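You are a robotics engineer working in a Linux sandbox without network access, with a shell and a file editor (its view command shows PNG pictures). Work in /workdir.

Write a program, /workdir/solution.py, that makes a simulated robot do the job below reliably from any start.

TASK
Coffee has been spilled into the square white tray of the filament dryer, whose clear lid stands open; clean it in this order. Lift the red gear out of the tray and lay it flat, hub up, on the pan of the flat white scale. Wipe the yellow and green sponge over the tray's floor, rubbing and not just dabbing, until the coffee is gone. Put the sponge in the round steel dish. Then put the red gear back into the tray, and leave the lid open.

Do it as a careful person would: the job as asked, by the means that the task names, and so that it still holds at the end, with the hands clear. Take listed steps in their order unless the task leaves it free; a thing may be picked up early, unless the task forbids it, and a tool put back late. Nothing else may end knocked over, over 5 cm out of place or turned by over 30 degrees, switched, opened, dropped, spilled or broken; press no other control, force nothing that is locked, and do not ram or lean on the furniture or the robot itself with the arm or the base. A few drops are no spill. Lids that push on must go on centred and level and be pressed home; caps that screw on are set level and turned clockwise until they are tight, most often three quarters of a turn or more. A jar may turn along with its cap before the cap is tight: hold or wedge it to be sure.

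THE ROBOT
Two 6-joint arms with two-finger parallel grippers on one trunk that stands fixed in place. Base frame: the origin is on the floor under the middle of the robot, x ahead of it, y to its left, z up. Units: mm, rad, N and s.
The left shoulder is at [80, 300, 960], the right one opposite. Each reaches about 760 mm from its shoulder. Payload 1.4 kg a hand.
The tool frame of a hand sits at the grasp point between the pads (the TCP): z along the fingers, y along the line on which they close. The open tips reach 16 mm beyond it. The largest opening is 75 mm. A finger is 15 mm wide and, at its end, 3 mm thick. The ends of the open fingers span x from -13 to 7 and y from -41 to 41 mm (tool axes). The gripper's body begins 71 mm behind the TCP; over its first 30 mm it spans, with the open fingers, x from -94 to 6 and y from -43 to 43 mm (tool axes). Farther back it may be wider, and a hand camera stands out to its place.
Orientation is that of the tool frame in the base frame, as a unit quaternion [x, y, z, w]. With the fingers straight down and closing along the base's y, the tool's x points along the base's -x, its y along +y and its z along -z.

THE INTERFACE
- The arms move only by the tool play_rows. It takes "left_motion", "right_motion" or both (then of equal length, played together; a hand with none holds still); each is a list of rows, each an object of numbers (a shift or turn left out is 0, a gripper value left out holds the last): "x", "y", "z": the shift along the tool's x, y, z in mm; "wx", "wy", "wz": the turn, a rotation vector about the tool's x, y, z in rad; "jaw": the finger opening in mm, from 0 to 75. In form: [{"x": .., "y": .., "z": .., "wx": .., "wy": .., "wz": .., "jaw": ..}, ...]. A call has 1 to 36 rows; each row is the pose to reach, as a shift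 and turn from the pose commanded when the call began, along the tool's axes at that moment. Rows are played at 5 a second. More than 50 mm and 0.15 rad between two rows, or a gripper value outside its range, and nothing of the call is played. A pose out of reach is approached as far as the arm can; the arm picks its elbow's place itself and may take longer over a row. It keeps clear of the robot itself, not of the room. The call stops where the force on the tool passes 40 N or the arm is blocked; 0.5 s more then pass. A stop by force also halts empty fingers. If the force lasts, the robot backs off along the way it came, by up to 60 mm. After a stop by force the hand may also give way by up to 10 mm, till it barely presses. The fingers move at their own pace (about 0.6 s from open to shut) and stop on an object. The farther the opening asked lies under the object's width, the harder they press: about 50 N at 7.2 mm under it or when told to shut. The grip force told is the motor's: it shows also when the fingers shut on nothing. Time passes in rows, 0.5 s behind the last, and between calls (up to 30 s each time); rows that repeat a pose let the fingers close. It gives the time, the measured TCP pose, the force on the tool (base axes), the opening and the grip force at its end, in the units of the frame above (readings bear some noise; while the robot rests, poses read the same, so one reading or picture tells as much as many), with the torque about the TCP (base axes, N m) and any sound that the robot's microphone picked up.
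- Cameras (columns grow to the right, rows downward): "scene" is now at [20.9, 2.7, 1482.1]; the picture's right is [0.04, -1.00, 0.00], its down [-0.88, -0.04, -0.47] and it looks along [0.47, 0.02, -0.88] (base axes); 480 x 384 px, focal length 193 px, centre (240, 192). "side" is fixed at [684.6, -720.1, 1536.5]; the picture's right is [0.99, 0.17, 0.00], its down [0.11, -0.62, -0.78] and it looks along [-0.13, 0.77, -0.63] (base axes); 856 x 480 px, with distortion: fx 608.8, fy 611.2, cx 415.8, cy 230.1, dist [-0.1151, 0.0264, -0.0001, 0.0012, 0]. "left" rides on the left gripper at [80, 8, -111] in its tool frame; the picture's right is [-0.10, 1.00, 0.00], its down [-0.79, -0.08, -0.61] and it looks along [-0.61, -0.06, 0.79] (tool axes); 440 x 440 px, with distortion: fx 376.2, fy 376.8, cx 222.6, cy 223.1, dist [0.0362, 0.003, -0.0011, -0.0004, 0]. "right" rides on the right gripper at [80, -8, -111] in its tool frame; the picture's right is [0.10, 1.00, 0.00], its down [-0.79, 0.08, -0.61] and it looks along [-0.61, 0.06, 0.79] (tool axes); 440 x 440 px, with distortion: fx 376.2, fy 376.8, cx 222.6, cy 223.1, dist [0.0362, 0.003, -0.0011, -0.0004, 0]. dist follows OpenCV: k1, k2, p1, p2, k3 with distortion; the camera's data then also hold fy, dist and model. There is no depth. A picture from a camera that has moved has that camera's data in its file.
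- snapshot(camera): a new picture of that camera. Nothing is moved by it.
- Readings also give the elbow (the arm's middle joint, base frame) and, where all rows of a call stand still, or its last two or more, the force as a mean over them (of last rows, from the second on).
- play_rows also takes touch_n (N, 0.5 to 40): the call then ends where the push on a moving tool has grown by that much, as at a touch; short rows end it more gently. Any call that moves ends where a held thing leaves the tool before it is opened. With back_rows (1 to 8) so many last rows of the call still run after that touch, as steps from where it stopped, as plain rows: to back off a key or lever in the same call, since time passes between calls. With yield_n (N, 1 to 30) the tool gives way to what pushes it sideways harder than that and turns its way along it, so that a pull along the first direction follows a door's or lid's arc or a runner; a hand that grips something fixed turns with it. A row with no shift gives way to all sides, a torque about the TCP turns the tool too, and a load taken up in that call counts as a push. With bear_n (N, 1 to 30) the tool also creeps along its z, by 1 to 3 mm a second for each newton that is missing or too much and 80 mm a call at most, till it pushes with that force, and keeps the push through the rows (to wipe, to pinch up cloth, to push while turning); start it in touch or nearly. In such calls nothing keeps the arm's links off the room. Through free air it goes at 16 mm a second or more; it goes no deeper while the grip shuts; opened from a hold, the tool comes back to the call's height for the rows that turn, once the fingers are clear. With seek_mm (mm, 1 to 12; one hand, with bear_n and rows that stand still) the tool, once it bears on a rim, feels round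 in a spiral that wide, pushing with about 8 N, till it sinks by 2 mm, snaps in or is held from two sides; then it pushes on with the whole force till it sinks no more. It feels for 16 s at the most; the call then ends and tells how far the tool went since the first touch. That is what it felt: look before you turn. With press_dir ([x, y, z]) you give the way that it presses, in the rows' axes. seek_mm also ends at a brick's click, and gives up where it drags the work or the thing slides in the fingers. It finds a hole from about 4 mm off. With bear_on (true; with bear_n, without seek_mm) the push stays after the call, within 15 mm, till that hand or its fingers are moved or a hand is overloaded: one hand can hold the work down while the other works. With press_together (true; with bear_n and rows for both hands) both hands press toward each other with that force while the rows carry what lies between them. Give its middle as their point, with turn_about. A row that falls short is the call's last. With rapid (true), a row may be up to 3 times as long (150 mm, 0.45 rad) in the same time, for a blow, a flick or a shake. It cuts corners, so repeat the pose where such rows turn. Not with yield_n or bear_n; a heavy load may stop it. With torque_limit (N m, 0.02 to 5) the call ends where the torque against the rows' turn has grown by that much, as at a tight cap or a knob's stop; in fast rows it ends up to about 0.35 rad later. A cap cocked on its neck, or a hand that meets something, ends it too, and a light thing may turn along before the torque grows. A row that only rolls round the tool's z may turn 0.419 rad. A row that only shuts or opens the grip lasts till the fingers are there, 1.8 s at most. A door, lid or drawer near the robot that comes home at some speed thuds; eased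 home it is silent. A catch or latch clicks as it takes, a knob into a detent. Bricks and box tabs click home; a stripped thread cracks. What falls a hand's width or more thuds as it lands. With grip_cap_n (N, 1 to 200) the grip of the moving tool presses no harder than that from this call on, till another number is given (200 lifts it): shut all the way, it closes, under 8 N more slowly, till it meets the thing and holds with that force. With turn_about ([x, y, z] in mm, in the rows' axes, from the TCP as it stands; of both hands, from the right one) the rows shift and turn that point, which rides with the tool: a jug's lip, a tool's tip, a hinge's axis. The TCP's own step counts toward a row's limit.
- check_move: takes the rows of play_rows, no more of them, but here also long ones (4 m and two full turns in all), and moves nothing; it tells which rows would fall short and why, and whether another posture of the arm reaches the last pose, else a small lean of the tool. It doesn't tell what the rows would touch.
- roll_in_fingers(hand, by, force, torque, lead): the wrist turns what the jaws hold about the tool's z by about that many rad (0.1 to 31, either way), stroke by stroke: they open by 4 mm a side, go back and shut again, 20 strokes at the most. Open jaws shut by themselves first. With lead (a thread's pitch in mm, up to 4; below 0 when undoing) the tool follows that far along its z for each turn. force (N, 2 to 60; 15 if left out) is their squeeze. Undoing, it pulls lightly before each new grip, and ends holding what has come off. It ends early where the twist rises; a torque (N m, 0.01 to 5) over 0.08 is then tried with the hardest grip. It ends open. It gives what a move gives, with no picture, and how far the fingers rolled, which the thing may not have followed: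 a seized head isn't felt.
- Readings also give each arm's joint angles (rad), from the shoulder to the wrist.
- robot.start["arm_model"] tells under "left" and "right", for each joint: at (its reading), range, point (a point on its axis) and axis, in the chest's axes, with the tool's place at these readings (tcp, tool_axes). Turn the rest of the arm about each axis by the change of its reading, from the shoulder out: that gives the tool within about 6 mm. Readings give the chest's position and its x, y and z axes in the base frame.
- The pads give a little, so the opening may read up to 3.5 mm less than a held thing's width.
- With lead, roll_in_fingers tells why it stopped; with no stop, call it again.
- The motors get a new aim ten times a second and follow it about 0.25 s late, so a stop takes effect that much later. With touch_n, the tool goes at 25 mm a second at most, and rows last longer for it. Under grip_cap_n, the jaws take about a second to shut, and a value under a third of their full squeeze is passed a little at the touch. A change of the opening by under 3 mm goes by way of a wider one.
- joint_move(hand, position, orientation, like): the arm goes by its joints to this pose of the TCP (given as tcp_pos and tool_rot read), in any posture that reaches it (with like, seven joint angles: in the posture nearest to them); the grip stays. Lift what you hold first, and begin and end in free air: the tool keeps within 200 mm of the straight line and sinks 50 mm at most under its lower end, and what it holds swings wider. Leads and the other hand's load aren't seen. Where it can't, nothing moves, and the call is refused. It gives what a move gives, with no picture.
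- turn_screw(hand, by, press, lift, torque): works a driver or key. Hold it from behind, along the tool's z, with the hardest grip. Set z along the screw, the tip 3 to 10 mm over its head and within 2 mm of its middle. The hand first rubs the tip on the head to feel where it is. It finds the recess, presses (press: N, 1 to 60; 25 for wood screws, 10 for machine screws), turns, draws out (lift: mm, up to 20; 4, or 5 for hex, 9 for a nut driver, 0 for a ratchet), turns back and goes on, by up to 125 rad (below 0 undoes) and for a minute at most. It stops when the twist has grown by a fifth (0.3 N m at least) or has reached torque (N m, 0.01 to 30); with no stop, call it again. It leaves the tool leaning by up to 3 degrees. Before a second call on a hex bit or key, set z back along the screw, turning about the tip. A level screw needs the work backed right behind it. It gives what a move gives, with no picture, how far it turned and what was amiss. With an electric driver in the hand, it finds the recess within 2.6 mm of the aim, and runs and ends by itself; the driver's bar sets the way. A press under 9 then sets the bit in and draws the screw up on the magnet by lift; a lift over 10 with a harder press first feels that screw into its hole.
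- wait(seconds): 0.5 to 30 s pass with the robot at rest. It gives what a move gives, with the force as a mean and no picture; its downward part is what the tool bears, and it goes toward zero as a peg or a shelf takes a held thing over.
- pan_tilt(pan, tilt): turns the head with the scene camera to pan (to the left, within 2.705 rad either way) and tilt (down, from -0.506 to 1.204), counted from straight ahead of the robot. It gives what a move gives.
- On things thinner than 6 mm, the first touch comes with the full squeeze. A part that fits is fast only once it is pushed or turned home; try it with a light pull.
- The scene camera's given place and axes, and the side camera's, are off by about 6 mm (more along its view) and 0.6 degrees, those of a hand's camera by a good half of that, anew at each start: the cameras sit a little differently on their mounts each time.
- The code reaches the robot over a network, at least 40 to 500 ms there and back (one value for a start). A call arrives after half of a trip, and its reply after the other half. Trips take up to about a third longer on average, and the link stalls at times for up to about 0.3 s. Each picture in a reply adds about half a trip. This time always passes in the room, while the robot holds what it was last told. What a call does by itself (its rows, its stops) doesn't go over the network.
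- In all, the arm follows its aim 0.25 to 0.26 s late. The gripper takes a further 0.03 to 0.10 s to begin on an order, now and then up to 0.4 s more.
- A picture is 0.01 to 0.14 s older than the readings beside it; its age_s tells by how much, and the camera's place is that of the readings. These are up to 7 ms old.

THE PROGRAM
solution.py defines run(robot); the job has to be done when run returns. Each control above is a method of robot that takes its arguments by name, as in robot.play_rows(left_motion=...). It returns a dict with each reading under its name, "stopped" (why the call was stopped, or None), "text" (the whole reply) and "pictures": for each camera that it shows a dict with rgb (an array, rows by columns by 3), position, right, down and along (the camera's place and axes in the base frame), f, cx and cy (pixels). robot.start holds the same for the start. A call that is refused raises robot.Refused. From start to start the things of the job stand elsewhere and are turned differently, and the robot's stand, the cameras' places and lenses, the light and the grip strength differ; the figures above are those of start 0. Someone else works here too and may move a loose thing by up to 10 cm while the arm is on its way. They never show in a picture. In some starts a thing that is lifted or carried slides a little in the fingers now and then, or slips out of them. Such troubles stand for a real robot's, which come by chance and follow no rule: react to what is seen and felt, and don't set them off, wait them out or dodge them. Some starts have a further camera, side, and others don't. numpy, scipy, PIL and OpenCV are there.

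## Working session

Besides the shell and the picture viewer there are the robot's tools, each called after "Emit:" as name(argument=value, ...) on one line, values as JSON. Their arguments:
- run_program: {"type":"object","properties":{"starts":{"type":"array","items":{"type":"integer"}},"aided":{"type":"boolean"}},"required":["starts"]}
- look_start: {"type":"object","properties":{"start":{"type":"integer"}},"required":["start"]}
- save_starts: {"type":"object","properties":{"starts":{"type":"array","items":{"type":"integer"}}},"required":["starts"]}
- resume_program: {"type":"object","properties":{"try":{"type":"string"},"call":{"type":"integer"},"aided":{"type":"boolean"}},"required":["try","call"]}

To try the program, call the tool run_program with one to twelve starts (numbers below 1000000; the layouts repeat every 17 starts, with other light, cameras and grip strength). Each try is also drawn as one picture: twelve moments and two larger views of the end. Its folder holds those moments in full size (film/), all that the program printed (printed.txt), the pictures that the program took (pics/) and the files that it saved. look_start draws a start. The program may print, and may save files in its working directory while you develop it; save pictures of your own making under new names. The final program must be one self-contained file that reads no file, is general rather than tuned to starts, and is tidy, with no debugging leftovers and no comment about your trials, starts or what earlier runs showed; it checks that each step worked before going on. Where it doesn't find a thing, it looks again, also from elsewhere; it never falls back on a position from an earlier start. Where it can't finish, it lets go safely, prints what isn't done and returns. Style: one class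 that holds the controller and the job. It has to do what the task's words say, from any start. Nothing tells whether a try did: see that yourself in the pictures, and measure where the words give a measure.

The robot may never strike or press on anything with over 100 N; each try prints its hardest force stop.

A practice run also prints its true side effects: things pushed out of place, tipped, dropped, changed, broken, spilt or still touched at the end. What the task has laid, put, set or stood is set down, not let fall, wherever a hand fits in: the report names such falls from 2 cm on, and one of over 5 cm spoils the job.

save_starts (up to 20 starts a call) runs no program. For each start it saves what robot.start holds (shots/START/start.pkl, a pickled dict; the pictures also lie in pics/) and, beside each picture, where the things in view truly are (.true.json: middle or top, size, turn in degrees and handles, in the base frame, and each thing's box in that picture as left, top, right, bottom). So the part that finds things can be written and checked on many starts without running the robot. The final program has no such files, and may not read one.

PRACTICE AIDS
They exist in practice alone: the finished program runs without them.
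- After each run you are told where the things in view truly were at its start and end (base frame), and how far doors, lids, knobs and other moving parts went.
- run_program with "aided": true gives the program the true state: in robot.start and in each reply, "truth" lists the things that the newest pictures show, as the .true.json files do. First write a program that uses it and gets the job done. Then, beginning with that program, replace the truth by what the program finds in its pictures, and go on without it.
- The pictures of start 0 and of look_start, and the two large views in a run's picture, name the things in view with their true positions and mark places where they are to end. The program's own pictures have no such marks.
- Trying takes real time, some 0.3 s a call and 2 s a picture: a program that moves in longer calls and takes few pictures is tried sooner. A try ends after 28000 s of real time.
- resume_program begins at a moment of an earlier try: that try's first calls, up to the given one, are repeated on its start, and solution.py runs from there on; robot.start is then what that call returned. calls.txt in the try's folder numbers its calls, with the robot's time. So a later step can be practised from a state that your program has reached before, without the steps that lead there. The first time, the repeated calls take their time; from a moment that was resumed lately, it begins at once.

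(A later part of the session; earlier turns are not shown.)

```bash
cd /workdir; sed -n 1,420p src/main.py
```

```text
"""Clean spilt coffee out of the filament dryer's tray with two arms.

The left hand moves the gear, the right hand works the sponge. The head camera
lays out the bench; each hand then measures its own pose error on the tray and
steers by its own camera. Units: mm, N, and degrees for headings and tilts.
"""
from types import SimpleNamespace

import cv2
import numpy as np
from scipy.spatial.transform import Rotation

UP = np.array([0.0, 0.0, 1.0])

# Heights over the room's floor.
BENCH = 760.0
TRAY_FLOOR, TRAY_RIM = BENCH + 49.0, BENCH + 85.3
PAN = BENCH + 18.0
DISH_FLOOR, DISH_RIM = BENCH + 12.0, BENCH + 42.0

# Sizes of the things.
TRAY_INNER, TRAY_OUTER, SLOT_PITCH = 90.5, 94.2, 10.55
GEAR_RADIUS, GEAR_DISC, HUB_RADIUS, HUB_TOP = 29.4, 10.0, 8.0, 18.0
SPONGE_LENGTH, SPONGE_WIDTH, SPONGE_HEIGHT = 95.0, 63.3, 32.0

# The robot. Joints, in rad: swing, lift, the elbow's bend, the wrist's pitch, yaw and roll.
SHOULDER = {"left": np.array([60.0, 300.0, 0.0]), "right": np.array([60.0, -300.0, 0.0])}
LINKS, WRIST_TO_TOOL = np.array([264.0, 252.2, 74.0]), np.array([43.7, 0.0, 166.4])
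TOOL_ON_WRIST = np.array([[0.0, 0.0, 1.0], [0.0, 1.0, 0.0], [-1.0, 0.0, 0.0]])
JOINT_LIMITS = np.array([[-2.5, -3.0, 0.36, -1.22, -1.48, -2.0], [2.5, 0.44, 2.7, 1.72, 1.48, 2.0]])
EASY_BEND = 0.55
FRICTION = np.array([3.4, 15.5, 7.5, 5.5, 6.0, 5.0]) / 1000
STIFFNESS = np.array([62.0, 80.0, 80.0, 10.0, 10.0, 10.0])
PARK = {"left": np.array([290.0, 320.0, 960.0]), "right": np.array([320.0, -340.0, 950.0])}
HEAD_POSES = ((0.0, 0.95), (-0.25, 0.85), (0.25, 1.05))
OPEN, HUB_JAW = 75.0, 36.0
HUB_GRIP, SPONGE_GRIP, WIPING_FORCE = 35.0, 11.0, 5.0
FINGERTIP = np.array([[5.0, 0.0, 16.0], [-3.0, 0.0, 16.0]])
# Points on the hand in the tool's axes; a finger's are counted from its pad.
FINGER = np.vstack([np.linspace([5, 2, 16], [6, 11, -35], 6), np.linspace([6, 11, -35], [6, 24, -60], 4),
                    np.linspace([-3, 2, 16], [-45, 5, -35], 6), np.linspace([-45, 5, -35], [-70, 24, -60], 4)])
BODY = np.array([[x, y, z] for x in (-94, -44, 6) for y in (-43, 0, 43) for z in (-71, -101, -140)]
                + [[x, y, z] for x in (30, 55, 77, 105) for y in (-22, 22) for z in (-107, -135)], float)
TRAVEL = TRAY_RIM + 45.0
ATTEMPTS = 7

STEP, LINE, END = 0, 1, 2


def turn(vector):
    return Rotation.from_rotvec(vector).as_matrix()


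def turn_of(matrix):
    return Rotation.from_matrix(matrix).as_rotvec()


def yawed(angle):
    return turn(np.radians(angle) * UP)


def ahead(angle):
    return yawed(angle)[:, 0]


def bearing(vector):
    return np.degrees(np.arctan2(vector[1], vector[0]))


def at_height(point, z):
    return np.array([point[0], point[1], z], float)


def apart(a, b):
    return np.linalg.norm(np.asarray(a)[..., :2] - np.asarray(b)[..., :2], axis=-1)


def arc(radius, z, angles):
    a = np.radians(angles)
    return np.c_[radius * np.cos(a), radius * np.sin(a), np.full(len(a), z)]


def ring(radius, z, count=72):
    return arc(radius, z, np.arange(count) * 360 / count)


def grid(half, step):
    line = np.arange(-half, half + step / 2, step)
    return np.stack(np.meshgrid(line, line), -1).reshape(-1, 2)


def patch(centre, half, step):
    return np.pad(grid(half, step) + centre[:2], ((0, 0), (0, 1)))


def posture(heading, tilt, bank=0.0):
    """Tool axes with the fingers down, leant out by tilt toward heading."""
    lean = Rotation.from_euler("ZXY", [heading, bank, -tilt], degrees=True)
    return lean.as_matrix() @ np.diag([-1.0, 1.0, -1.0])


class TrayCleaner:
    """The controller of both arms and the job."""

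    def __init__(self, robot):
        self.robot = robot
        self.state = robot.start
        self.offset = {hand: np.zeros(3) for hand in PARK}
        self.twist = {hand: np.eye(3) for hand in PARK}
        self.mount = {hand: np.zeros(3) for hand in PARK}
        self.backdrops = {hand: [] for hand in PARK}
        self.head = None
        self.held = {hand: None for hand in PARK}
        self.aim, self.drag, self.trim = {}, {}, {}
        self.take_aim()
        self.tray = self.tray_yaw = self.pan = self.pan_yaw = self.dish = None
        self.gear = self.home = self.sponge = None

    # ---------------------------------------------------------------- motion

    def call(self, name, **arguments):
        reply = getattr(self.robot, name)(**arguments)
        if "left_tcp_pos" in reply:
            self.state = reply
            if reply["stopped"]:
                self.take_aim()
        return reply

    def take_aim(self):
        """At the start and after a stop, both arms are commanded to where they are."""
        for hand in PARK:
            self.aim[hand], self.drag[hand], self.trim[hand] = self.reading(hand), np.zeros(6), np.zeros(3)

    def reading(self, hand):
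        return (np.array(self.state[hand + "_tcp_pos"], float),
                Rotation.from_quat(self.state[hand + "_tool_rot"]).as_matrix())

    def pose(self, hand):
        """Where the tool is: the reading plus the error measured on the tray."""
        place, axes = self.reading(hand)
        return place + self.offset[hand], axes @ self.twist[hand]

    def joints(self, hand, place, axes):
        """The joint angles that bring the tool to this pose."""
        axes = axes @ self.twist[hand].T
        wrist = (place - self.offset[hand] - axes @ WRIST_TO_TOOL
                 - SHOULDER[hand] - self.state["chest position"])
        local = yawed(-bearing(wrist)) @ axes @ TOOL_ON_WRIST.T
        dip = np.arctan2(-local[2, 0], local[0, 0])
        upper, fore, link = LINKS
        out, down = np.hypot(*wrist[:2]) - 20 - link * np.cos(dip), -wrist[2] - link * np.sin(dip)
        bend = np.arccos(np.clip((out ** 2 + down ** 2 - upper ** 2 - fore ** 2) / (2 * upper * fore), -1, 1))
        lift = np.arctan2(down, out) - np.arctan2(fore * np.sin(bend), upper + fore * np.cos(bend))
        return np.array([np.radians(bearing(wrist)), lift, bend, dip - lift - bend,
                         np.arcsin(local[1, 0]), np.arctan2(-local[1, 2], local[1, 1])])

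    def reading_at(self, hand, joints):
        """The pose that the tool reads at these joint angles."""
        swing, dips = turn(joints[0] * UP), np.cumsum(joints[1:4])
        axes = swing @ Rotation.from_euler("YZX", [dips[2], *joints[4:]]).as_matrix() @ TOOL_ON_WRIST
        wrist = swing @ [20 + LINKS @ np.cos(dips), 0, -LINKS @ np.sin(dips)]
        return SHOULDER[hand] + self.state["chest position"] + wrist + axes @ WRIST_TO_TOOL, axes

    def give(self, hand, joints, force):
        """How far the soft joints give where the tool pushes with this force."""
        levers = np.array([self.reading_at(hand, joints + step)[0] for step in np.eye(6) / 1000])
        return (levers - self.reading_at(hand, joints)[0]) @ force / STIFFNESS

    def ease(self, hand, place, axes):
        """The elbow's bend in this pose, or 0 where the arm can't take it."""
        joints = self.joints(hand, place, axes)
        return joints[2] * np.all((JOINT_LIMITS[0] < joints) & (joints < JOINT_LIMITS[1]))

    def leant(self, hand, place, axes):
        """These axes, leant outward by as much as it takes to reach the place."""
        hinge = ahead(bearing(place - SHOULDER[hand]) - 90)
        leans = (turn(angle * hinge) @ axes for angle in np.arange(0, 0.6, 0.01))
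        return next((lean for lean in leans if self.ease(hand, place, lean)), axes)

    def least_tilt(self, hand, places, heading, start=0):
        """The most upright lean from start on with which all places are reached with ease."""
        return next((tilt for tilt in range(start, 72)
                     if min(self.ease(hand, p, posture(heading, tilt)) for p in places) > EASY_BEND), 72)

    def clearance(self, place, axes, jaw):
        """The least gap between the hand and the dryer, its lid, the dish or the bench."""
        finger = FINGER + [0, jaw / 2, 0]
        points = np.vstack([finger, finger * [1, -1, 1], BODY]) @ axes.T + place
        x, y = self.in_tray(points)[:, :2].T
        z = points[:, 2]
        outside = np.hypot(np.maximum(abs(x) - TRAY_OUTER, 0), np.maximum(abs(y) - TRAY_OUTER, 0))
        inside = np.maximum(TRAY_INNER - np.maximum(abs(x), abs(y)), 0)
        walls = np.hypot(outside + inside, np.maximum(z - TRAY_RIM, 0))
        lid = np.hypot(np.maximum(98 + 0.27 * np.maximum(z - TRAY_RIM, 0) - y, 0),
                       np.maximum(abs(x) - TRAY_OUTER, 0))
        dish = np.hypot(np.maximum(abs(apart(points, self.dish) - 71) - 4, 0), np.maximum(z - DISH_RIM, 0))
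        return min(walls.min(), lid.min(), dish.min(), z[-len(BODY):].min() - BENCH)

    def best_pose(self, hand, options, jaw):
        """Of (cost, place, axes, ...) the cheapest that is in reach with room for the hand."""
        best, least = None, np.inf
        for option in sorted(options, key=lambda option: option[0]):
            cost, place, axes = option[:3]
            if cost >= least:
                break
            bend = self.ease(hand, place, axes)
            if bend:
                gap = self.clearance(place, axes, jaw)
                cost += 3 * max(9 - gap, 0) + 40 * max(EASY_BEND - bend, 0)
                if gap > 2 and cost < least:
                    best, least = option, cost
        return best

    def send(self, hand, aims, jaw):
        """Command these poses in turn. False if the call was stopped."""
        origin, frame = self.aim[hand]
        rows, last = [], np.zeros(6)
        for place, axes in aims:
            change = np.r_[(place - origin) @ frame, turn_of(frame.T @ axes)] - last
            count = int(max(np.linalg.norm(change[:3]) / 48, np.linalg.norm(change[3:]) / 0.14)) + 1
            rows += [last + change * (k + 1) / count for k in range(count)]
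            last = rows[-1]
        rows = [dict(zip(("x", "y", "z", "wx", "wy", "wz"), map(float, row))) for row in rows]
        if jaw is not None:
            rows[0]["jaw"] = float(jaw)
        self.aim[hand] = aims[-1]
        return not self.call("play_rows", **{hand + "_motion": rows})["stopped"]

    def play(self, hand, path, jaw=None, step=35.0, push=None):
        """Go along a list of (place, axes), leading each joint by its friction and by what the tool is to push."""
        last = self.pose(hand)
        joints, aims = self.joints(hand, *last), []
        for place, axes in path:
            shift, spin = place - last[0], turn_of(axes @ last[1].T)
            count = int(max(np.linalg.norm(shift) / step, np.linalg.norm(spin) / 0.13)) + 1
            shares = np.arange(1, count + 1) / count
            if len(path) == 1:
                shares = np.r_[0.3 / count, (np.arange(1, count) + 0.05) / count, 1 - 0.25 / count, 1]
            for share in shares:
                point = last[0] + share * shift
                before, joints = joints, self.joints(hand, point, self.leant(hand, point, turn(share * spin) @ last[1]))
                self.drag[hand] = np.clip(self.drag[hand] + 12 * (joints - before), -FRICTION, FRICTION)
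                lead = self.drag[hand] + (0 if push is None else self.give(hand, joints, push))
                aim = self.reading_at(hand, joints + lead)
                aims.append((aim[0] + self.trim[hand], aim[1]))
            last = place, axes
        return self.send(hand, aims + aims[-1:], jaw)

    def move(self, hand, place, axes, within=(8, 8, 8), tries=4, **options):
        """Go through free air till a pose is met within (ahead, aside, up). False if held back."""
        level = yawed(bearing(axes[:, 1]) - 90)
        for _ in range(tries):
            if not self.play(hand, [(place, axes)], **options):
                return False
            miss = place - self.pose(hand)[0]
            if np.linalg.norm(miss) > 20:
                return False
            self.trim[hand] = np.clip(self.trim[hand] + 0.6 * miss, -8, 8)
            if np.all(np.abs(miss @ level) < within):
                break
        return True

    def touch_down(self, hand, place, axes, depths):
        """Aim deeper and deeper under this pose till the tool stops following."""
        for depth in depths:
            if not self.play(hand, [(place - depth * UP, axes)], step=8):
                return False
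            if self.pose(hand)[0][2] - place[2] + depth > 6:
                break
        return True

    def grip(self, hand, jaw, **options):
        self.call("play_rows", **{hand + "_motion": [{"jaw": float(jaw)}] * 3}, **options)
        return self.state[hand + "_opening"]

    def rise(self, hand, height, axes=None):
        place, now = self.pose(hand)
        return place[2] > height - 6 or self.move(
            hand, at_height(place, height), now if axes is None else axes, within=(15, 15, 7), step=20)

    def park(self, hand):
        for _ in range(3):
            if np.linalg.norm(self.reading(hand)[0] - PARK[hand]) > 30 and self.rise(hand, TRAVEL):
                self.move(hand, PARK[hand] + self.offset[hand], posture(0, 0), within=(17, 17, 17), step=45)

    # --------------------------------------------------------------- cameras

    def look(self, camera):
        picture = self.call("snapshot", camera=camera)["pictures"][camera]
        axes = turn(turn_of(np.array([picture[k] for k in ("right", "down", "along")]).T))
        place = np.array(picture["position"], float)
        if camera in PARK:
            tcp, tool = self.reading(camera)
            error = tool @ self.twist[camera] @ tool.T
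            place = tcp + self.offset[camera] + error @ (place + axes @ self.mount[camera] - tcp)
            axes = error @ axes
        rgb = np.asarray(picture["rgb"], np.float32)
        hsv = cv2.cvtColor(cv2.GaussianBlur(rgb, (0, 0), 0.6) / 255, cv2.COLOR_RGB2HSV)
        log = np.log(rgb + 10)
        return SimpleNamespace(
            camera=camera, place=place, axes=axes,
            focal=np.array([picture["f"], picture.get("fy", picture["f"])], float),
            centre=np.array([picture["cx"], picture["cy"]], float) - 0.5,
            dist=np.array(picture.get("dist", np.zeros(5)), float),
            hue=hsv[..., 0], saturation=hsv[..., 1], value=hsv[..., 2],
            light=log[..., :2].mean(2), warmth=log[..., 0] - log[..., 2], yellow=log[..., 1] - log[..., 2])

    def overview(self, number=0):
        """A picture from the head, in one of its poses."""
        if self.head != number:
            self.call("pan_tilt", pan=HEAD_POSES[number][0], tilt=HEAD_POSES[number][1])
            self.call("wait", seconds=0.5)
            self.head = number
        return self.look("scene")

    @staticmethod
    def project(view, points):
        local = (points - view.place) @ view.axes
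        depth = np.maximum(local[..., 2], 1.0)
        x, y = local[..., 0] / depth, local[..., 1] / depth
        k1, k2, p1, p2 = view.dist[:4]
        r2 = np.minimum(x * x + y * y, 2.0)
        gain = 1 + k1 * r2 + k2 * r2 * r2
        bent = np.stack([x * gain + 2 * p1 * x * y + p2 * (r2 + 2 * x * x),
                         y * gain + p1 * (r2 + 2 * y * y) + 2 * p2 * x * y], -1)
        return bent * view.focal + view.centre

    @staticmethod
    def sights(view, pixels):
        """Lines of sight in the camera's axes, at unit depth."""
        bent = (np.array(pixels, float).reshape(-1, 1, 2) - view.centre) / view.focal
        flat = cv2.undistortPoints(bent, np.eye(3), view.dist)[:, 0]
        return np.c_[flat, np.ones(len(flat))]

    def on_level(self, view, pixels, z):
        rays = self.sights(view, pixels) @ view.axes.T
        return view.place + rays * ((z - view.place[2]) / np.minimum(rays[:, 2:], -0.01))

    @staticmethod
    def sample(image, pixels):
        flat = np.asarray(pixels, np.float32).reshape(-1, 2)
        table = np.pad(flat, ((0, -len(flat) % 1024), (0, 0))).reshape(-1, 1024, 2)
        values = cv2.remap(image, table, None, cv2.INTER_LINEAR, borderMode=cv2.BORDER_REPLICATE)
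        return values.reshape(-1, *image.shape[2:])[:len(flat)].reshape(
            *np.shape(pixels)[:-1], *image.shape[2:])

    @staticmethod
    def coloured(view, low, high, saturation):
        return (((view.hue - low) % 360 < high - low) & (view.saturation > saturation)
                & (view.value > 0.08))

    def red(self, view):
        return self.coloured(view, -25, 14, 0.45)

    def green(self, view):
        return self.coloured(view, 80, 160, 0.24)

    @staticmethod
    def blobs(mask, least):
        count, labels, stats, _ = cv2.connectedComponentsWithStats(mask.astype(np.uint8))
        return [labels == k for k in range(1, count) if stats[k, cv2.CC_STAT_AREA] >= least]

    @staticmethod
    def unhidden(view):
        """1 where a hand camera's picture isn't taken up by the dark gripper."""
        dark = (view.value < 0.45 * np.percentile(view.value, 92)) & (view.saturation < 0.35)
        dark = cv2.morphologyEx(dark.astype(np.uint8), cv2.MORPH_OPEN, np.ones((7, 7), np.uint8))
        dark[[0, -1]] = dark[:, [0, -1]] = 1
        return 1 - cv2.dilate(dark, np.ones((7, 7), np.uint8)).astype(np.float32)

    # ---------------------------------------------- the bench, from the head

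    def contrast(self, view, image, pairs, centres, yaw, level, seen=None):
        """For each centre, how well the pairs' first points outshine their second."""
        pixels = self.project(view, (pairs @ yawed(yaw).T)[:, None] + centres[:, None])
        bright, dark = self.sample(image, pixels)
        weight = np.ones(bright.shape) if seen is None else self.sample(seen, pixels).min(0)
        return ((weight * np.tanh((bright - dark) / level)).sum(1)
                / np.maximum(weight.sum(1), 0.7 * weight.shape[1]))

    def match_box(self, view, half, top, centres, yaws):
        """Centre, yaw and score of a white box's outline against the bluish bench."""
        def pairs(yaw, gap):
            sides = []
            for k in range(4):
                edge = np.c_[np.full(8, half[k % 2]), np.linspace(-0.85, 0.85, 8) * half[1 - k % 2]]
                far = ahead(yaw + 90 * k) @ (centres.mean(0) - view.place) > 0
                edge = np.c_[edge, np.full(8, top if far else BENCH + 8)] @ yawed(90 * k).T
                sides.append([edge - gap * ahead(90 * k), edge + gap * ahead(90 * k)])
            return np.concatenate(sides, 1)

        stages = ((cv2.GaussianBlur(view.warmth, (0, 0), 1.2), 11, 0.04), (view.warmth, 4, 0.08))
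        for image, gap, level in stages:
            scores = np.array([self.contrast(view, image, pairs(yaw, gap), centres, yaw, level)
                               for yaw in yaws])
            row, column = np.unravel_index(scores.argmax(), scores.shape)
            centre, yaw = centres[column], yaws[row]
            centres, yaws = patch(centre, 16, 2), yaw + np.arange(-8, 8.5, 1.0)
        return centre, yaw, scores.max()

    def spots(self, view, mask, z, area):
        """Coloured patches of about this area within reach: (middle, outline) of each."""
        found = []
        for blob in self.blobs(mask, 8):
            points = self.on_level(view, np.argwhere(blob)[:, ::-1], z)
            middle = points.mean(0)
            sight = middle - view.place
            pixel = (sight @ view.axes[:, 2]) ** 3 / view.focal.prod() / abs(sight[2])
            in_reach = min(apart(middle, base) for base in SHOULDER.values()) < 760
            if 0.45 < len(points) * pixel / area < 1.9 and in_reach and middle[0] > 150:
                found.append((middle, points))
        return found

    def spot_gears(self, view, level):
        area = np.pi * GEAR_RADIUS ** 2
        return [at_height(middle, level)
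                for middle, points in self.spots(view, self.red(view), level + 7, area)
                if apart(points, middle).max() < 1.7 * GEAR_RADIUS]

    def spot_sponges(self, view, level):
```

```bash
cd /workdir; sed -n 420,740p src/main.py
```

```text
    def spot_sponges(self, view, level):
        found = []
        area = SPONGE_LENGTH * SPONGE_WIDTH
        for middle, points in self.spots(view, self.green(view), level + SPONGE_HEIGHT - 1, area):
            _, (a, b), angle = cv2.minAreaRect(points[:, :2].astype(np.float32))
            if max(a, b) < 1.4 * SPONGE_LENGTH:
                found.append((at_height(middle, level), angle + (0 if a > b else 90)))
        return found

    def spot_tray(self, view):
        """The tray around the gear, with its y axis toward the bluish lid."""
        fits = [self.match_box(view, (95, 95), TRAY_RIM, patch(gear, 90, 10), np.arange(0, 90, 10))
                for gear in self.spot_gears(view, TRAY_FLOOR)]
        centre, yaw, score = max(fits, key=lambda fit: fit[2], default=(None, 0, 0))
        if score < 0.45:
            return None
        lid = np.array([[x, 98 + 0.27 * z, TRAY_RIM + z] for x in (-60, 0, 60) for z in (50, 140)])

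        def warmth(angle):
            return np.median(self.sample(view.warmth, self.project(view, lid @ yawed(angle).T + centre)))

        return at_height(centre, TRAY_FLOOR), min(yaw + np.arange(-180, 180, 90), key=warmth)

    def beside_tray(self, half, step):
        centres = patch(self.tray, half, step)
        return centres[(np.abs(self.in_tray(centres))[:, :2].max(1) > 155) & (centres[:, 0] > 200)]

    def spot_pan(self, view):
        """The middle of the scale's pan, and the heading from the display to it."""
        centre, yaw, score = self.match_box(view, (85, 110), PAN, self.beside_tray(380, 12),
                                            np.arange(0, 180, 12))
        if score < 0.38:
            return None
        strip = np.array([[y, x, PAN] for x in range(-64, 65, 4) for y in range(-96, -67, 4)])

        def likelihood(angle):
            if self.pan_yaw is not None:
                return ahead(angle) @ ahead(self.pan_yaw)
            return self.sample(view.light, self.project(view, strip @ yawed(angle).T + centre)).std()

        heading = max(yaw + 90, yaw - 90, key=likelihood)
        return at_height(centre + 18 * ahead(heading), PAN), heading

    def spot_dish(self, view):
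        """The dish: an even grey floor inside a dark wall with a bright far rim."""
        def pairs(gap):
            floor, side, far = (np.r_[a:b:10, -a:-b:-10] for a, b in ((25, 176), (45, 116), (5, 26)))
            return np.array([np.vstack([arc(58 - s * gap, DISH_FLOOR, floor),
                                        arc(72 + s * gap, DISH_RIM, side),
                                        arc(58 + s * 10, DISH_RIM, far)]) for s in (1, -1)])

        seen = np.ones_like(view.light)
        dryer = np.vstack([arc(139, z, self.tray_yaw + np.arange(45, 360, 90)) for z in (BENCH, TRAY_RIM)])
        corners = self.project(view, dryer + at_height(self.tray, 0)).round().astype(np.int32)
        cv2.fillConvexPoly(seen, cv2.convexHull(corners), 0)
        image = view.light - 1.5 * view.warmth
        centres = self.beside_tray(420, 6)
        centres = centres[apart(centres, SHOULDER["right"]) < 850]
        soft = cv2.GaussianBlur(image, (0, 0), 0.8)
        scores = np.max([self.contrast(view, soft, pairs(8), centres, yaw, 0.15, seen)
                         for yaw in (-25, -10)], 0)
        inside = np.vstack([ring(radius, DISH_FLOOR, 12) for radius in (12, 28, 44)])
        floor = self.sample(view.light, self.project(view, inside + centres[:, None]))
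        around = ring(160, BENCH, 40) + at_height(self.tray, 0)
        bench = np.median(self.sample(view.light, self.project(view, around)))
        grey = np.median(floor, 1)
        scores -= 3 * np.maximum(np.abs(floor - grey[:, None]).mean(1) - 0.065, 0)
        scores -= 1.5 * np.maximum(np.abs(grey - bench + 0.28) - 0.14, 0)
        if scores.max() < 0.38:
            return None
        best = centres[scores.argmax()]
        centres = patch(best, 12, 1.5)
        fine = self.contrast(view, image, pairs(5), centres, bearing(best - view.place), 0.3, seen)
        return at_height(centres[fine.argmax()], DISH_FLOOR)

    def find(self, name, spot):
        """Look from each pose of the head till spot finds the thing."""
        for number in range(len(HEAD_POSES)):
            found = spot(self.overview(number))
            if found is not None:
                return found
        raise RuntimeError(f"the {name} is not to be seen")

    def in_tray(self, points):
        return (points - self.tray) @ yawed(self.tray_yaw)

    def from_tray(self, x, y, z=0.0):
        return self.tray + yawed(self.tray_yaw) @ [x, y, z]

    def in_sight(self, view, points):
        """Which points are not hidden by the walls of the tray that they lie in."""
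        over = points + (view.place - points) * (TRAY_RIM - points[:, 2:]) / (view.place[2] - points[:, 2:])
        inside, clear = (np.abs(self.in_tray(p))[:, :2].max(1) < TRAY_INNER - 3 for p in (points, over))
        return ~inside | (clear & (view.place[2] > TRAY_RIM))

    # ------------------------------------------ measuring with a hand camera

    def calibrate_mount(self, view):
        """Find how the camera sits on the hand, from where the open fingertips show against all backdrops."""
        hand = view.camera
        self.backdrops[hand].append(cv2.GaussianBlur(view.light, (0, 0), 0.8))
        image = np.mean(self.backdrops[hand], 0)
        tcp, tool = self.pose(hand)
        outline = np.vstack([np.linspace([6.5, 2.25, 15], [6.5, 6.3, -8], 10),
                             np.linspace([-4.9, 0, 14], [-23, 0, -8], 10), [[6.5, 1.7, 13.7]] * 4])
        outline[:, 1] += self.state[hand + "_opening"] / 2
        outward = np.repeat([[0, 1, 0], [0, -1, 0], [1, 0, 1]], [10, 10, 4], 0)
        points, outward = (np.vstack([part, part * [1, -1, 1]]) @ tool.T for part in (outline, outward))
        points += tcp
        normal = self.project(view, points + outward) - self.project(view, points)
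        normal *= 2 / np.linalg.norm(normal, axis=1, keepdims=True)
        mount = np.zeros(3)
        for half, step, deep in ((9, 0.5, np.arange(-13.5, 14, 1.5)), (0.6, 0.15, np.arange(-1.5, 1.6, 0.5))):
            trials = mount + np.array([[x, y, z] for x, y in grid(half, step) for z in deep])
            pixels = self.project(view, points - ((trials - self.mount[hand]) @ view.axes.T)[:, None])
            rise = self.sample(image, pixels + normal) - self.sample(image, pixels - normal)
            mount = trials[np.argmax(np.tanh(rise / 1.2).mean(1) - 0.0003 * (trials ** 2).sum(1))]
        view.place = view.place + view.axes @ (mount - self.mount[hand])
        self.mount[hand] = mount

    @staticmethod
    def tray_edges(eye):
        """The tray's edges that an eye sees: rows of point, direction and kind."""
        def line(a, b, spacing, kind):
            length = np.linalg.norm(np.subtract(b, a))
            points = np.linspace(a, b, int(length / spacing))
            return np.c_[points, np.tile(np.r_[np.subtract(b, a) / length, kind], (len(points), 1))]

        rim = TRAY_RIM - TRAY_FLOOR
        rows = []
        for x in (np.arange(14) - 6.5) * SLOT_PITCH:
            rows += [line([x, -59, 0], [x, 59, 0], 13, LINE),
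                     [[x, 70 * end, 0, 0, end, 0, END] for end in (-1, 1, -1, 1)]]
        floor = np.vstack(rows)
        over = floor[:, :3] + (eye - floor[:, :3]) * rim / eye[2]
        rows = [floor[np.abs(over[:, :2]).max(1) < TRAY_INNER - 2]]
        for side in map(yawed, (0, 90, 180, 270)):
            rows.append(line(side @ [TRAY_INNER, 79, rim], side @ [TRAY_INNER, -79, rim], 5.8, STEP))
            if eye @ side[:, 0] < TRAY_OUTER:
                rows.append(line(side @ [TRAY_OUTER, -79, rim], side @ [TRAY_OUTER, 79, rim], 5.8, STEP))
        return np.vstack(rows)

    def place_edges(self, view, axes, origin):
        """The tray's edges for this pose: points, pixels, normals, and which are lines."""
        edges = self.tray_edges((view.place - origin) @ axes)
        points = edges[:, :3] @ axes.T + origin
        pixels = self.project(view, points)
        along = self.project(view, points + edges[:, 3:6] @ axes.T) - pixels
        along /= np.linalg.norm(along, axis=1, keepdims=True) + 1e-9
        normals = np.where(edges[:, 6:] == END, along, along[:, ::-1] * [1, -1])
        return points, pixels, normals, edges[:, 6] == LINE

    @staticmethod
    def edge_maps(view, free, sigma):
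        soft = cv2.GaussianBlur(view.light, (0, 0), sigma)
        gy, gx = np.gradient(soft)
        curve = [cv2.Sobel(soft, -1, 2, 0, ksize=1), 2 * np.gradient(gx, axis=0),
                 cv2.Sobel(soft, -1, 0, 2, ksize=1)]
        return np.dstack([gx, gy]) * sigma * free[..., None], np.dstack(curve) * sigma ** 2 * free[..., None]

    def edge_strength(self, maps, pixels, normals, lines):
        nx, ny = normals.T
        step = np.einsum("nkc,nc->nk", self.sample(maps[0], pixels), normals)
        ridge = np.einsum("nkc,nc->nk", self.sample(maps[1], pixels), np.c_[nx * nx, nx * ny, ny * ny])
        return np.where(lines[:, None], ridge, step) / 0.02

    def snap_tray(self, view, maps, free, axes, origin, spans):
        """Draw a pose of the tray onto the picture's edges: (merit, share hit, axes, origin)."""
        level, pivot = yawed(self.tray_yaw), self.pose(view.camera)[0]
        spread = np.repeat([0.05, 12.0], 3)
        for span in spans:
            placed = self.place_edges(view, axes, origin)
            shown = self.sample(free, placed[1]) > 0.9
            if shown.sum() < 60:
                return -1e3, 0.0, axes, origin
            points, pixels, normals, lines = (part[shown] for part in placed)
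            steps = np.linspace(-span, span, min(4 * span, 30) + 1)
            strength = self.edge_strength(maps, pixels[:, None] + steps[:, None] * normals[:, None],
                                          normals, lines)
            before, middle, after = strength[:, :-2], strength[:, 1:-1], strength[:, 2:]
            peaks = ((middle >= before) & (middle > after)) * np.tanh(middle / 3)
            best = (peaks * np.exp(-(steps[1:-1] / span) ** 2)).argmax(1)
            peak, a, b, c = (m[np.arange(len(best)), best] for m in (peaks, before, middle, after))
            weight = (peak > 0.11) * np.tanh(b / 1.5)
            miss = steps[best + 1] + (steps[1] - steps[0]) / 2 * np.clip(
                (a - c) / np.minimum(a - 2 * b + c, -1e-9), -1, 1)
            slope = ((self.project(view, points + 0.1 * np.eye(3)[:, None]) - pixels) * normals).sum(2).T * 10
            about = origin + axes @ level.T @ (pivot - self.tray)
            jacobian = np.c_[np.cross(points - about, slope), slope]
            pull = np.r_[turn_of(level @ axes.T), pivot - about]
            change = np.zeros(6)
            for _ in range(4):
                left = (miss - jacobian @ change) / max(1, span / 2)
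                trust = weight / (1 + left ** 2) ** 2 / max(1, span / 4) ** 2
                change = np.linalg.solve(jacobian.T * trust @ jacobian + np.diag(spread ** -2),
                                         jacobian.T @ (trust * miss) + pull / spread ** 2)
            axes = turn(change[:3]) @ axes
            origin = about + change[3:] + turn(change[:3]) @ (origin - about)
        hit = weight * np.exp(-((miss - jacobian @ change) / 1.2) ** 2)
        return (hit - 0.3).sum() - 0.5 * np.sum((pull / spread) ** 2), hit.mean(), axes, origin

    def fit_tray(self, view):
        """The pose in which a hand camera sees the tray: (share of edges hit, axes, origin)."""
        free = self.unhidden(view)
        coarse, fine = self.edge_maps(view, free, 2.2), self.edge_maps(view, free, 1.3)
        shifts, sight = grid(84, 3), self.tray - view.place
        starts = [(yawed(self.tray_yaw), self.tray)]
        for roll, farther in grid(0.06, 0.06):
            axes = turn(roll * sight / np.linalg.norm(sight)) @ yawed(self.tray_yaw)
            origin = self.tray + farther * sight
            _, pixels, normals, lines = (part[::2] for part in self.place_edges(view, axes, origin))
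            strength = np.tanh(self.edge_strength(coarse, pixels[:, None] + shifts, normals, lines) / 2)
            score = np.maximum(strength[~lines], 0).sum(0) + 0.5 * np.abs(strength[lines]).sum(0)
            table = score.reshape(int(np.sqrt(len(score))), -1).astype(np.float32)
            peaks = np.flatnonzero(table >= cv2.dilate(table, np.ones((3, 3), np.uint8)))
            for shift in shifts[peaks[np.argsort(-score[peaks])[:4]]]:
                depth = (origin - view.place) @ view.axes[:, 2]
                starts.append((axes, origin + view.axes[:, :2] @ (shift * depth / view.focal)))
        fits = []
        for _ in range(3):
            fits += [self.snap_tray(view, fine, free, *start, (16, 16, 12, 8, 5, 3, 2)) for start in starts]
            axes, origin = max(fits, key=lambda fit: fit[0])[2:]
            starts = [(axes, origin + SLOT_PITCH * axes @ ahead(a)) for a in (0, 90, 180, 270)]
        return self.snap_tray(view, fine, free, axes, origin, (3, 2, 2))[1:]

    def register(self, hand, heading, aim):
        """Measure on the tray by how much the hand's readings are off."""
        for back, height in ((80, 135), (105, 150), (60, 120), (90, 170)):
            place = at_height(aim - back * ahead(heading), TRAY_FLOOR + height)
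            tilt = self.least_tilt(hand, [place], heading, 5)
            self.move(hand, place, posture(heading, tilt), within=(15, 15, 15), jaw=OPEN, step=45)
            view = self.look(hand)
            self.calibrate_mount(view)
            share, axes, origin = self.fit_tray(view)
            if share > 0.58:
                tcp, tool = self.pose(hand)
                error = yawed(self.tray_yaw) @ axes.T
                self.offset[hand] += self.tray + error @ (tcp - origin) - tcp
                self.twist[hand] = self.reading(hand)[1].T @ error @ tool
                view.place = self.tray + error @ (view.place - origin)
                view.axes = error @ view.axes
                return view
        raise RuntimeError(f"the {hand} hand's camera does not make out the tray")

    def fit_outline(self, view, blob, shape, axes, origin, spread):
        """Fit a convex shape to a blob's outline: (axes, origin, share of the outline met)."""
        contours = cv2.findContours(blob.astype(np.uint8), cv2.RETR_EXTERNAL, cv2.CHAIN_APPROX_NONE)[0]
        contour = max(contours, key=len)[:, 0]
        ways = ring(view.focal[0], 0)[:, :2].T
        extent = self.sights(view, contour)[:, :2] @ ways
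        column, row = contour[extent.argmax(0)].T
        points = shape @ axes.T + origin
        outermost = points[(self.project(view, points) @ ways).argmax(0)]
        shown = (self.unhidden(view)[row, column] > 0.5) & self.in_sight(view, outermost)
        if shown.sum() < 20:
            return axes, origin, 0.0
        extent, ways = extent.max(0)[shown] + 0.4, ways[:, shown]
        spread, change = np.array(spread, float), np.zeros(6)

        def miss(x):
            local = (shape @ (turn(x[:3]) @ axes).T + origin + x[3:] - view.place) @ view.axes
            return (local[:, :2] / local[:, 2:] @ ways).max(0) - extent

        for soft in (40, 30, 20, 12, 8, 5, 3, 2, 1.5, 1.2, 1.2):
            now = miss(change)
            jacobian = np.stack([(miss(change + e) - now) / e.sum()
                                 for e in np.diag(np.repeat([1e-4, 0.02], 3))], 1)
            trust = 1 / (1 + (now / np.where(now > 0, soft, 3 * soft)) ** 2) ** 2
            change -= np.linalg.solve(jacobian.T * trust @ jacobian + np.diag(spread ** -2),
                                      jacobian.T @ (trust * now) + change / spread ** 2)
        return turn(change[:3]) @ axes, origin + change[3:], (np.abs(miss(change)) < 2).sum() / 72

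    def measure(self, view, mask, shape, axes, origin, spread):
        """The pose of the thing that is expected about here, or None if it doesn't show."""
        middle = origin + axes @ shape.mean(0)
        expected = cv2.contourArea(cv2.convexHull(
            self.project(view, shape @ axes.T + origin).astype(np.float32)))
        blobs = self.blobs(mask, max(0.12 * min(expected, 2e4), 150))
        if not blobs:
            return None
        blob = max(blobs, key=np.sum)
        seen = self.on_level(view, np.argwhere(blob)[:, ::-1].mean(0), middle[2])[0]
        starts = [origin] + ([origin + seen - middle] if 12 < apart(seen, middle) < 160 else [])
        fits = [self.fit_outline(view, blob, shape, axes, start, spread) for start in starts]
        axes, origin, share = max(fits, key=lambda fit: fit[2])
        return (axes, origin) if share > 0.25 else None

    def measure_gear(self, view, origin, lean=0.01, height=4.0):
        shape = np.vstack([ring(GEAR_RADIUS, 0), ring(GEAR_RADIUS, GEAR_DISC), ring(HUB_RADIUS, HUB_TOP, 24)])
        return self.measure(view, self.red(view), shape, np.eye(3), origin,
                            [lean, lean, 0.01, 30, 30, height])

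    def measure_sponge(self, view, origin, yaw):
        shape = np.vstack([ring(8, z, 24) + [i * (SPONGE_LENGTH / 2 - 8), j * (SPONGE_WIDTH / 2 - 8), 0]
                           for i in (-1, 1) for j in (-1, 1) for z in (SPONGE_HEIGHT - 2.7, SPONGE_HEIGHT)])
        return self.measure(view, self.green(view), shape, yawed(yaw), origin,
                            [0.012, 0.012, 0.4, 30, 30, 3])

    def coffee(self, view):
        """The points of the tray's floor that are tinted brown, on a 2 mm grid in the tray's axes."""
        points = patch(np.zeros(2), 80, 2) @ yawed(self.tray_yaw).T + self.tray
        pixels = self.project(view, points)
        shown = self.in_sight(view, points) & (self.sample(self.unhidden(view), pixels) > 0.9)
        tint = self.sample(cv2.GaussianBlur(view.yellow, (0, 0), 1.5), pixels)
        return self.in_tray(points[shown & (tint > np.median(tint[shown]) + 0.07)])

    # ------------------------------------------------------- handling things

    def level_at(self, point):
        """The height of what a thing lies on at this place."""
        if np.abs(self.in_tray(point)[:2]).max() < TRAY_OUTER:
            return TRAY_FLOOR
        if np.all(np.abs((point - self.pan) @ yawed(self.pan_yaw) + [18, 0, 0])[:2] < (110, 85)):
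            return PAN
        return DISH_FLOOR if apart(point, self.dish) < 65 else BENCH

    def nearest(self, spots, near):
        """Of the spots on each level, the one that fits its level and lies nearest."""
        found = [spot for level in (TRAY_FLOOR, PAN, DISH_FLOOR, BENCH) for spot in spots(level)
                 if apart(spot[0], near) < 300]
        return min(found, default=None,
```

```bash
cd /workdir; sed -n 740,1060p src/main.py
```

```text
        return min(found, default=None,
                   key=lambda spot: apart(spot[0], near) + 5 * abs(self.level_at(spot[0]) - spot[0][2]))

    def holds(self, hand):
        """Whether the hand still has what it took: the gear's hub or the squeezed sponge."""
        least, most = (9, 21) if hand == "left" else (15, 66)
        return self.held[hand] is not None and least < self.state[hand + "_opening"] < most

    def take_hold(self, hand, thing, force):
        """Close the fingers on the thing, and note how it sits in them."""
        self.grip(hand, 0, grip_cap_n=force)
        place, axes = self.pose(hand)
        self.held[hand] = SimpleNamespace(place=place, axes=axes, thing=(thing - place) @ axes,
                                          tilt=int(np.degrees(np.arccos(-axes[2, 2]))))
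        return self.holds(hand)

    def carry(self, hand, place, axes):
        """Take what is held, clear of the tray's rim, to over this pose."""
        height = TRAY_RIM + (22 if hand == "left" else 32) - (axes @ self.held[hand].thing)[2]
        over = at_height(place, height)
        if apart(over, self.pose(hand)[0]) < 10:
            return self.rise(hand, height, axes) and self.holds(hand)
        return (self.rise(hand, height) and self.holds(hand)
                and self.move(hand, over, axes, step=30) and self.holds(hand))

    def set_down(self, hand, place, axes, depths):
        """Lower what is held till it rests. False if it is lost, or meets something too early."""
        return (self.move(hand, place + 16 * UP, axes, within=(4, 4, 8), step=18) and self.holds(hand)
                and self.touch_down(hand, place, axes, depths) and self.holds(hand)
                and self.pose(hand)[0][2] < place[2] + 20)

    def let_go(self, hand):
        """Stop pressing, open the fingers, and take the hand out of the head's sight."""
        jaw = HUB_JAW if hand == "left" else OPEN
        if self.held[hand] is not None:
            self.play(hand, [self.pose(hand)])
            self.held[hand] = None
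        self.grip(hand, jaw)
        self.park(hand)

    def handle(self, hand, take, action):
        """Do something with a thing in the hand, picking it up anew whenever it gets lost."""
        for _ in range(ATTEMPTS):
            if (self.holds(hand) or take()) and action():
                return
            if not self.holds(hand):
                self.let_go(hand)
        raise RuntimeError(f"the {hand} hand did not manage its step")

    # -------------------------------------------------------------- the gear

    def find_gear(self):
        self.gear = self.find("gear", lambda view: self.nearest(
            lambda level: [(gear,) for gear in self.spot_gears(view, level)], self.gear))[0]

    @staticmethod
    def over_hub(gear, axes):
        """The tool's place with the hub between its fingertips, and these on the disc."""
        return at_height(gear - axes @ [-1.0, 0.0, 7.0], gear[2] + GEAR_DISC - (FINGERTIP @ axes[2]).min())

    def gear_posture(self, goal):
        """A posture that suits both the gear's place and its goal."""
        options = []
        for swing in range(-45, 61, 15):
            for tilt in range(12, 54, 2):
                for bank in (0, 8):
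                    axes = posture(self.tray_yaw + swing, tilt, bank)
                    if self.ease("left", self.over_hub(goal, axes), axes) > 0.45:
                        options.append((tilt + abs(swing) / 3 + bank, self.over_hub(self.gear, axes), axes))
        best = self.best_pose("left", options, HUB_JAW)
        if best is None:
            raise RuntimeError("the gear lies where the hand can't get at it")
        return best[2]

    def take_gear(self, goal):
        """Pinch the gear's hub, steering by the hand's camera. False if that didn't work."""
        self.find_gear()
        hand, axes, planned = "left", self.gear_posture(goal), self.gear
        level = yawed(bearing(axes[:, 1]) - 90)
        if not (self.rise(hand, TRAVEL)
                and self.move(hand, at_height(self.gear - 10 * level[:, 0], TRAVEL), axes, jaw=HUB_JAW)):
            return False
        heights = [22, 9]
        for _ in range(7):
            view = self.look(hand)
            seen = self.measure_gear(view, self.gear)
            if seen is not None:
                self.gear = seen[1]
            elif self.in_sight(view, ring(GEAR_RADIUS, GEAR_DISC) + self.gear).mean() > 0.6:
                return False
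            if apart(self.gear, planned) > 20:
                return False
            place = self.over_hub(self.gear, axes)
            tool = self.pose(hand)[0]
            miss = np.abs((tool - place) @ level)
            if heights or miss[0] > 3 or miss[1] > 6:
                above = place + (heights.pop(0) if heights else 7) * UP
                if tool[2] > TRAY_RIM + 25 and self.gear[2] < TRAY_FLOOR - 15:
                    self.move(hand, at_height(above, TRAY_RIM + 15), axes)
                if not self.move(hand, above, axes, within=(2, 4, 4), step=15):
                    return False
            elif miss[2] < 3:
                return self.take_hold(hand, self.gear, HUB_GRIP)
            elif not self.play(hand, [(place - 2 * UP, axes)], step=8):
                return False
        return False

    def lay_gear(self, goal):
        """Set the held gear down at the place that goal() tells, and see that it lies there."""
        hand, held = "left", self.held["left"]
        for _ in range(3):
            self.gear = goal()
            place = self.gear - held.axes @ held.thing
            if not self.carry(hand, place, held.axes):
                return False
            if apart(goal(), self.gear) < 10:
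                break
        if not self.set_down(hand, place, held.axes, (8, 16, 24)):
            return False
        self.let_go(hand)
        self.find_gear()
        return apart(self.gear, goal()) < 35

    def put_gear(self, goal):
        self.handle("left", lambda: self.take_gear(goal()), lambda: self.lay_gear(goal))

    def on_pan(self):
        """The pan's middle, as the head sees it now."""
        pan = self.spot_pan(self.overview())
        if pan is not None and 10 < apart(pan[0], self.pan) < 140:
            self.pan, self.pan_yaw = pan
        return self.pan

    # ------------------------------------------------------------ the sponge

    def find_sponge(self):
        self.sponge, yaw = self.find("sponge", lambda view: self.nearest(
            lambda level: self.spot_sponges(view, level), self.sponge))
        return yaw

    def wiping_tilt(self, back):
        heading = self.tray_yaw + 85
        places = [self.tray - back * ahead(heading) + 25 * side * ahead(heading + 90) + 23 * UP
                  for side in (-1, 1)]
        return self.least_tilt("right", places, heading)

    def sponge_grasp(self, yaw):
        """Heading, lean and grip point (behind the middle) that also suit the tray and the dish."""
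        radial = bearing(self.dish - SHOULDER["right"])
        over_dish = at_height(self.dish - 18 * ahead(radial), DISH_RIM)
        far = self.least_tilt("right", [over_dish], radial)
        back = np.interp(far, (50, 68), (8, 22))
        wanted = min(max(self.wiping_tilt(back), far - 6), 46)
        options = []
        for heading in (yaw, yaw + 180):
            swing = abs((heading - radial + 180) % 360 - 180)
            for tilt in range(0, 64):
                for grip in (back, 0):
                    place = self.sponge - grip * ahead(heading) + 23 * UP
                    options.append((abs(tilt - wanted) + (back - grip) / 2 + swing / 10, place,
                                    posture(heading, tilt), heading, tilt, grip, swing))
        best = self.best_pose("right", [option for option in options if option[6] < 125], OPEN)
        if best is None:
            raise RuntimeError("the sponge lies where the hand can't get at it")
        return best[3:6]

    def take_sponge(self):
        """Pinch the sponge across its width, steering by the hand's camera."""
        hand = "right"
        heading, tilt, back = self.sponge_grasp(self.find_sponge())
        planned, yaw = self.sponge, heading
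        above = at_height(self.sponge - (back + 35) * ahead(heading), max(TRAVEL, self.sponge[2] + 100))
        if not (self.rise(hand, TRAVEL) and self.move(hand, above, posture(heading, min(tilt, 32)), jaw=OPEN)):
            return False
        heights = [50, 28]
        for _ in range(6):
            seen = self.measure_sponge(self.look(hand), self.sponge, heading)
            if seen is None:
                return False
            self.sponge, heading = seen[1], bearing(seen[0][:, 0])
            if apart(self.sponge, planned) > 25 or abs((heading - yaw + 180) % 360 - 180) > 20:
                return False
            axes = posture(heading, tilt)
            place = self.sponge - back * ahead(heading) + 23 * UP
            aside = abs((self.pose(hand)[0] - place) @ ahead(heading + 90))
            if not heights and aside < 2:
                break
            height = heights.pop(0) if heights else 28
            if not self.move(hand, place + height * UP, axes, within=(6, 1.5, 4), step=18):
                return False
        for height, within in ((12, (6, 2, 5)), (0, (6, 3, 2.5))):
            if not self.move(hand, place + height * UP, axes, within=within, tries=3, step=12):
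                return False
        return self.take_hold(hand, self.sponge, SPONGE_GRIP)

    @staticmethod
    def strokes(stain):
        """Places for the sponge's middle in the tray: to and fro along x, in lanes that cover the stain."""
        (x0, y0), (x1, y1) = stain[:, :2].min(0), stain[:, :2].max(0)
        x, y = np.clip([(x0 + x1) / 2, (y0 + y1) / 2], [-32, -24], [32, 24])
        left, right = np.clip([min(x0 + 4, x - 22), max(x1 - 4, x + 22)], -54, 54)
        near, far = np.clip([min(y0 + 16, y - 10), max(y1 - 16, y + 10)], -34, 34)
        return [(side, lane) for lane in np.linspace(far, near, int((far - near) / 17) + 2)
                for side in (left, right)]

    def rub(self, stain):
        """Press the sponge on the tray's floor and rub it to and fro over the stain."""
        hand, held, heading = "right", self.held["right"], self.tray_yaw + 85
        back = (held.axes @ held.thing) @ ahead(bearing(held.axes[:, 1]) - 90)
        axes = posture(heading, max(held.tilt, self.wiping_tilt(back)))
        places = [self.from_tray(x, y, 23) - back * ahead(heading) for x, y in self.strokes(stain)]
        place = (np.mean(places, 0) + self.from_tray(0, 0, 23) - back * ahead(heading)) / 2
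        self.sponge = self.tray
        if not (self.carry(hand, place, axes) and self.move(hand, place + 14 * UP, axes, step=18)):
            return False
        if not self.play(hand, [(place, axes)], step=6, push=-WIPING_FORCE / 2 * UP):
            return False
        for goal in places + [places[-2], place]:
            way = at_height(goal - self.pose(hand)[0], 0)
            push = WIPING_FORCE * (0.2 * way / max(np.linalg.norm(way), 10) - UP)
            if not (self.holds(hand) and self.play(hand, [(goal, axes)], step=22, push=push)):
                return False
        return self.play(hand, [(place + 20 * UP, axes)], step=10) and self.holds(hand)

    def inspect_tray(self):
        """The coffee that the left hand's camera sees on the tray's floor."""
        stain = self.coffee(self.register("left", self.tray_yaw, self.tray))
        self.park("left")
        return stain

    def wipe(self):
        stain = self.coffee(self.register("right", self.tray_yaw + 90, self.from_tray(0, -20)))
        self.park("right")
        if not len(stain):
            stain = patch(np.zeros(2), 50, 50)
        for _ in range(5):
            self.handle("right", self.take_sponge,
                        lambda: self.rub(stain) and self.carry("right", *self.dish_pose()))
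            stain = self.inspect_tray()
            if len(stain) < 3:
                return
        raise RuntimeError("coffee is left in the tray")

    def dish_pose(self):
        """The pose that holds the sponge lowest and most central in the dish."""
        held, radial = self.held["right"], bearing(self.dish - SHOULDER["right"])
        options = []
        for swing in range(-40, 41, 8):
            for tilt in range(held.tilt - 4, 74, 2):
                axes = posture(radial + swing, tilt)
                lowest = BENCH + 7 - (BODY @ axes[2]).min()
                for short in (0, 5, 10, 15, 20, 25):
                    place = self.dish - axes @ held.thing - short * ahead(radial)
                    gap = max(lowest - place[2], 0)
                    cost = gap + short + 0.3 * abs(tilt - held.tilt) + 0.1 * abs(swing)
                    options.append((cost, place + gap * UP, axes))
        best = self.best_pose("right", options, OPEN)
        if best is None:
            raise RuntimeError("the dish stands out of reach")
        return best[1:3]

    def dish_has_moved(self):
        """Lift the held sponge out of the head's line of sight, and look for the dish anew."""
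        self.rise("right", TRAVEL + 70)
        dish = self.spot_dish(self.overview())
        if dish is None or not 12 < apart(dish, self.dish) < 140:
            return False
        self.dish = dish
        return True

    def lay_sponge(self):
        """Set the held sponge down in the dish, and see that it lies there."""
        hand = "right"
        self.sponge = self.dish
        place, axes = self.dish_pose()
        if not self.carry(hand, place, axes):
            return False
        dish = self.spot_dish(self.overview())
        if (dish is None or apart(dish, self.dish) > 28) and self.dish_has_moved():
            return False
        room = place[2] + (BODY @ axes[2]).min() - BENCH
        if not self.set_down(hand, place, axes, (0, min(room - 5, 9))):
            if self.holds(hand):
                self.dish_has_moved()
            return False
        self.let_go(hand)
        self.find_sponge()
        return apart(self.sponge, self.dish) < 38

    # --------------------------------------------------------------- the job

    def survey(self):
        for hand in PARK:
            self.grip(hand, OPEN)
            self.calibrate_mount(self.look(hand))
            self.park(hand)
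            self.calibrate_mount(self.look(hand))
        self.tray, self.tray_yaw = self.find("tray", self.spot_tray)
        self.pan, self.pan_yaw = self.find("scale", self.spot_pan)
        self.dish = self.find("dish", self.spot_dish)
        self.gear, self.sponge = self.tray, (self.tray + self.dish) / 2
        self.find_gear()
        self.find_sponge()
        self.home = (self.gear + self.tray) / 2
        self.register("left", self.tray_yaw, self.home)
        self.park("left")

    def job(self):
        self.survey()
        self.put_gear(self.on_pan)
        self.wipe()
        self.handle("right", self.take_sponge, self.lay_sponge)
        self.put_gear(lambda: self.home)


def run(robot):
    TrayCleaner(robot).job()
```

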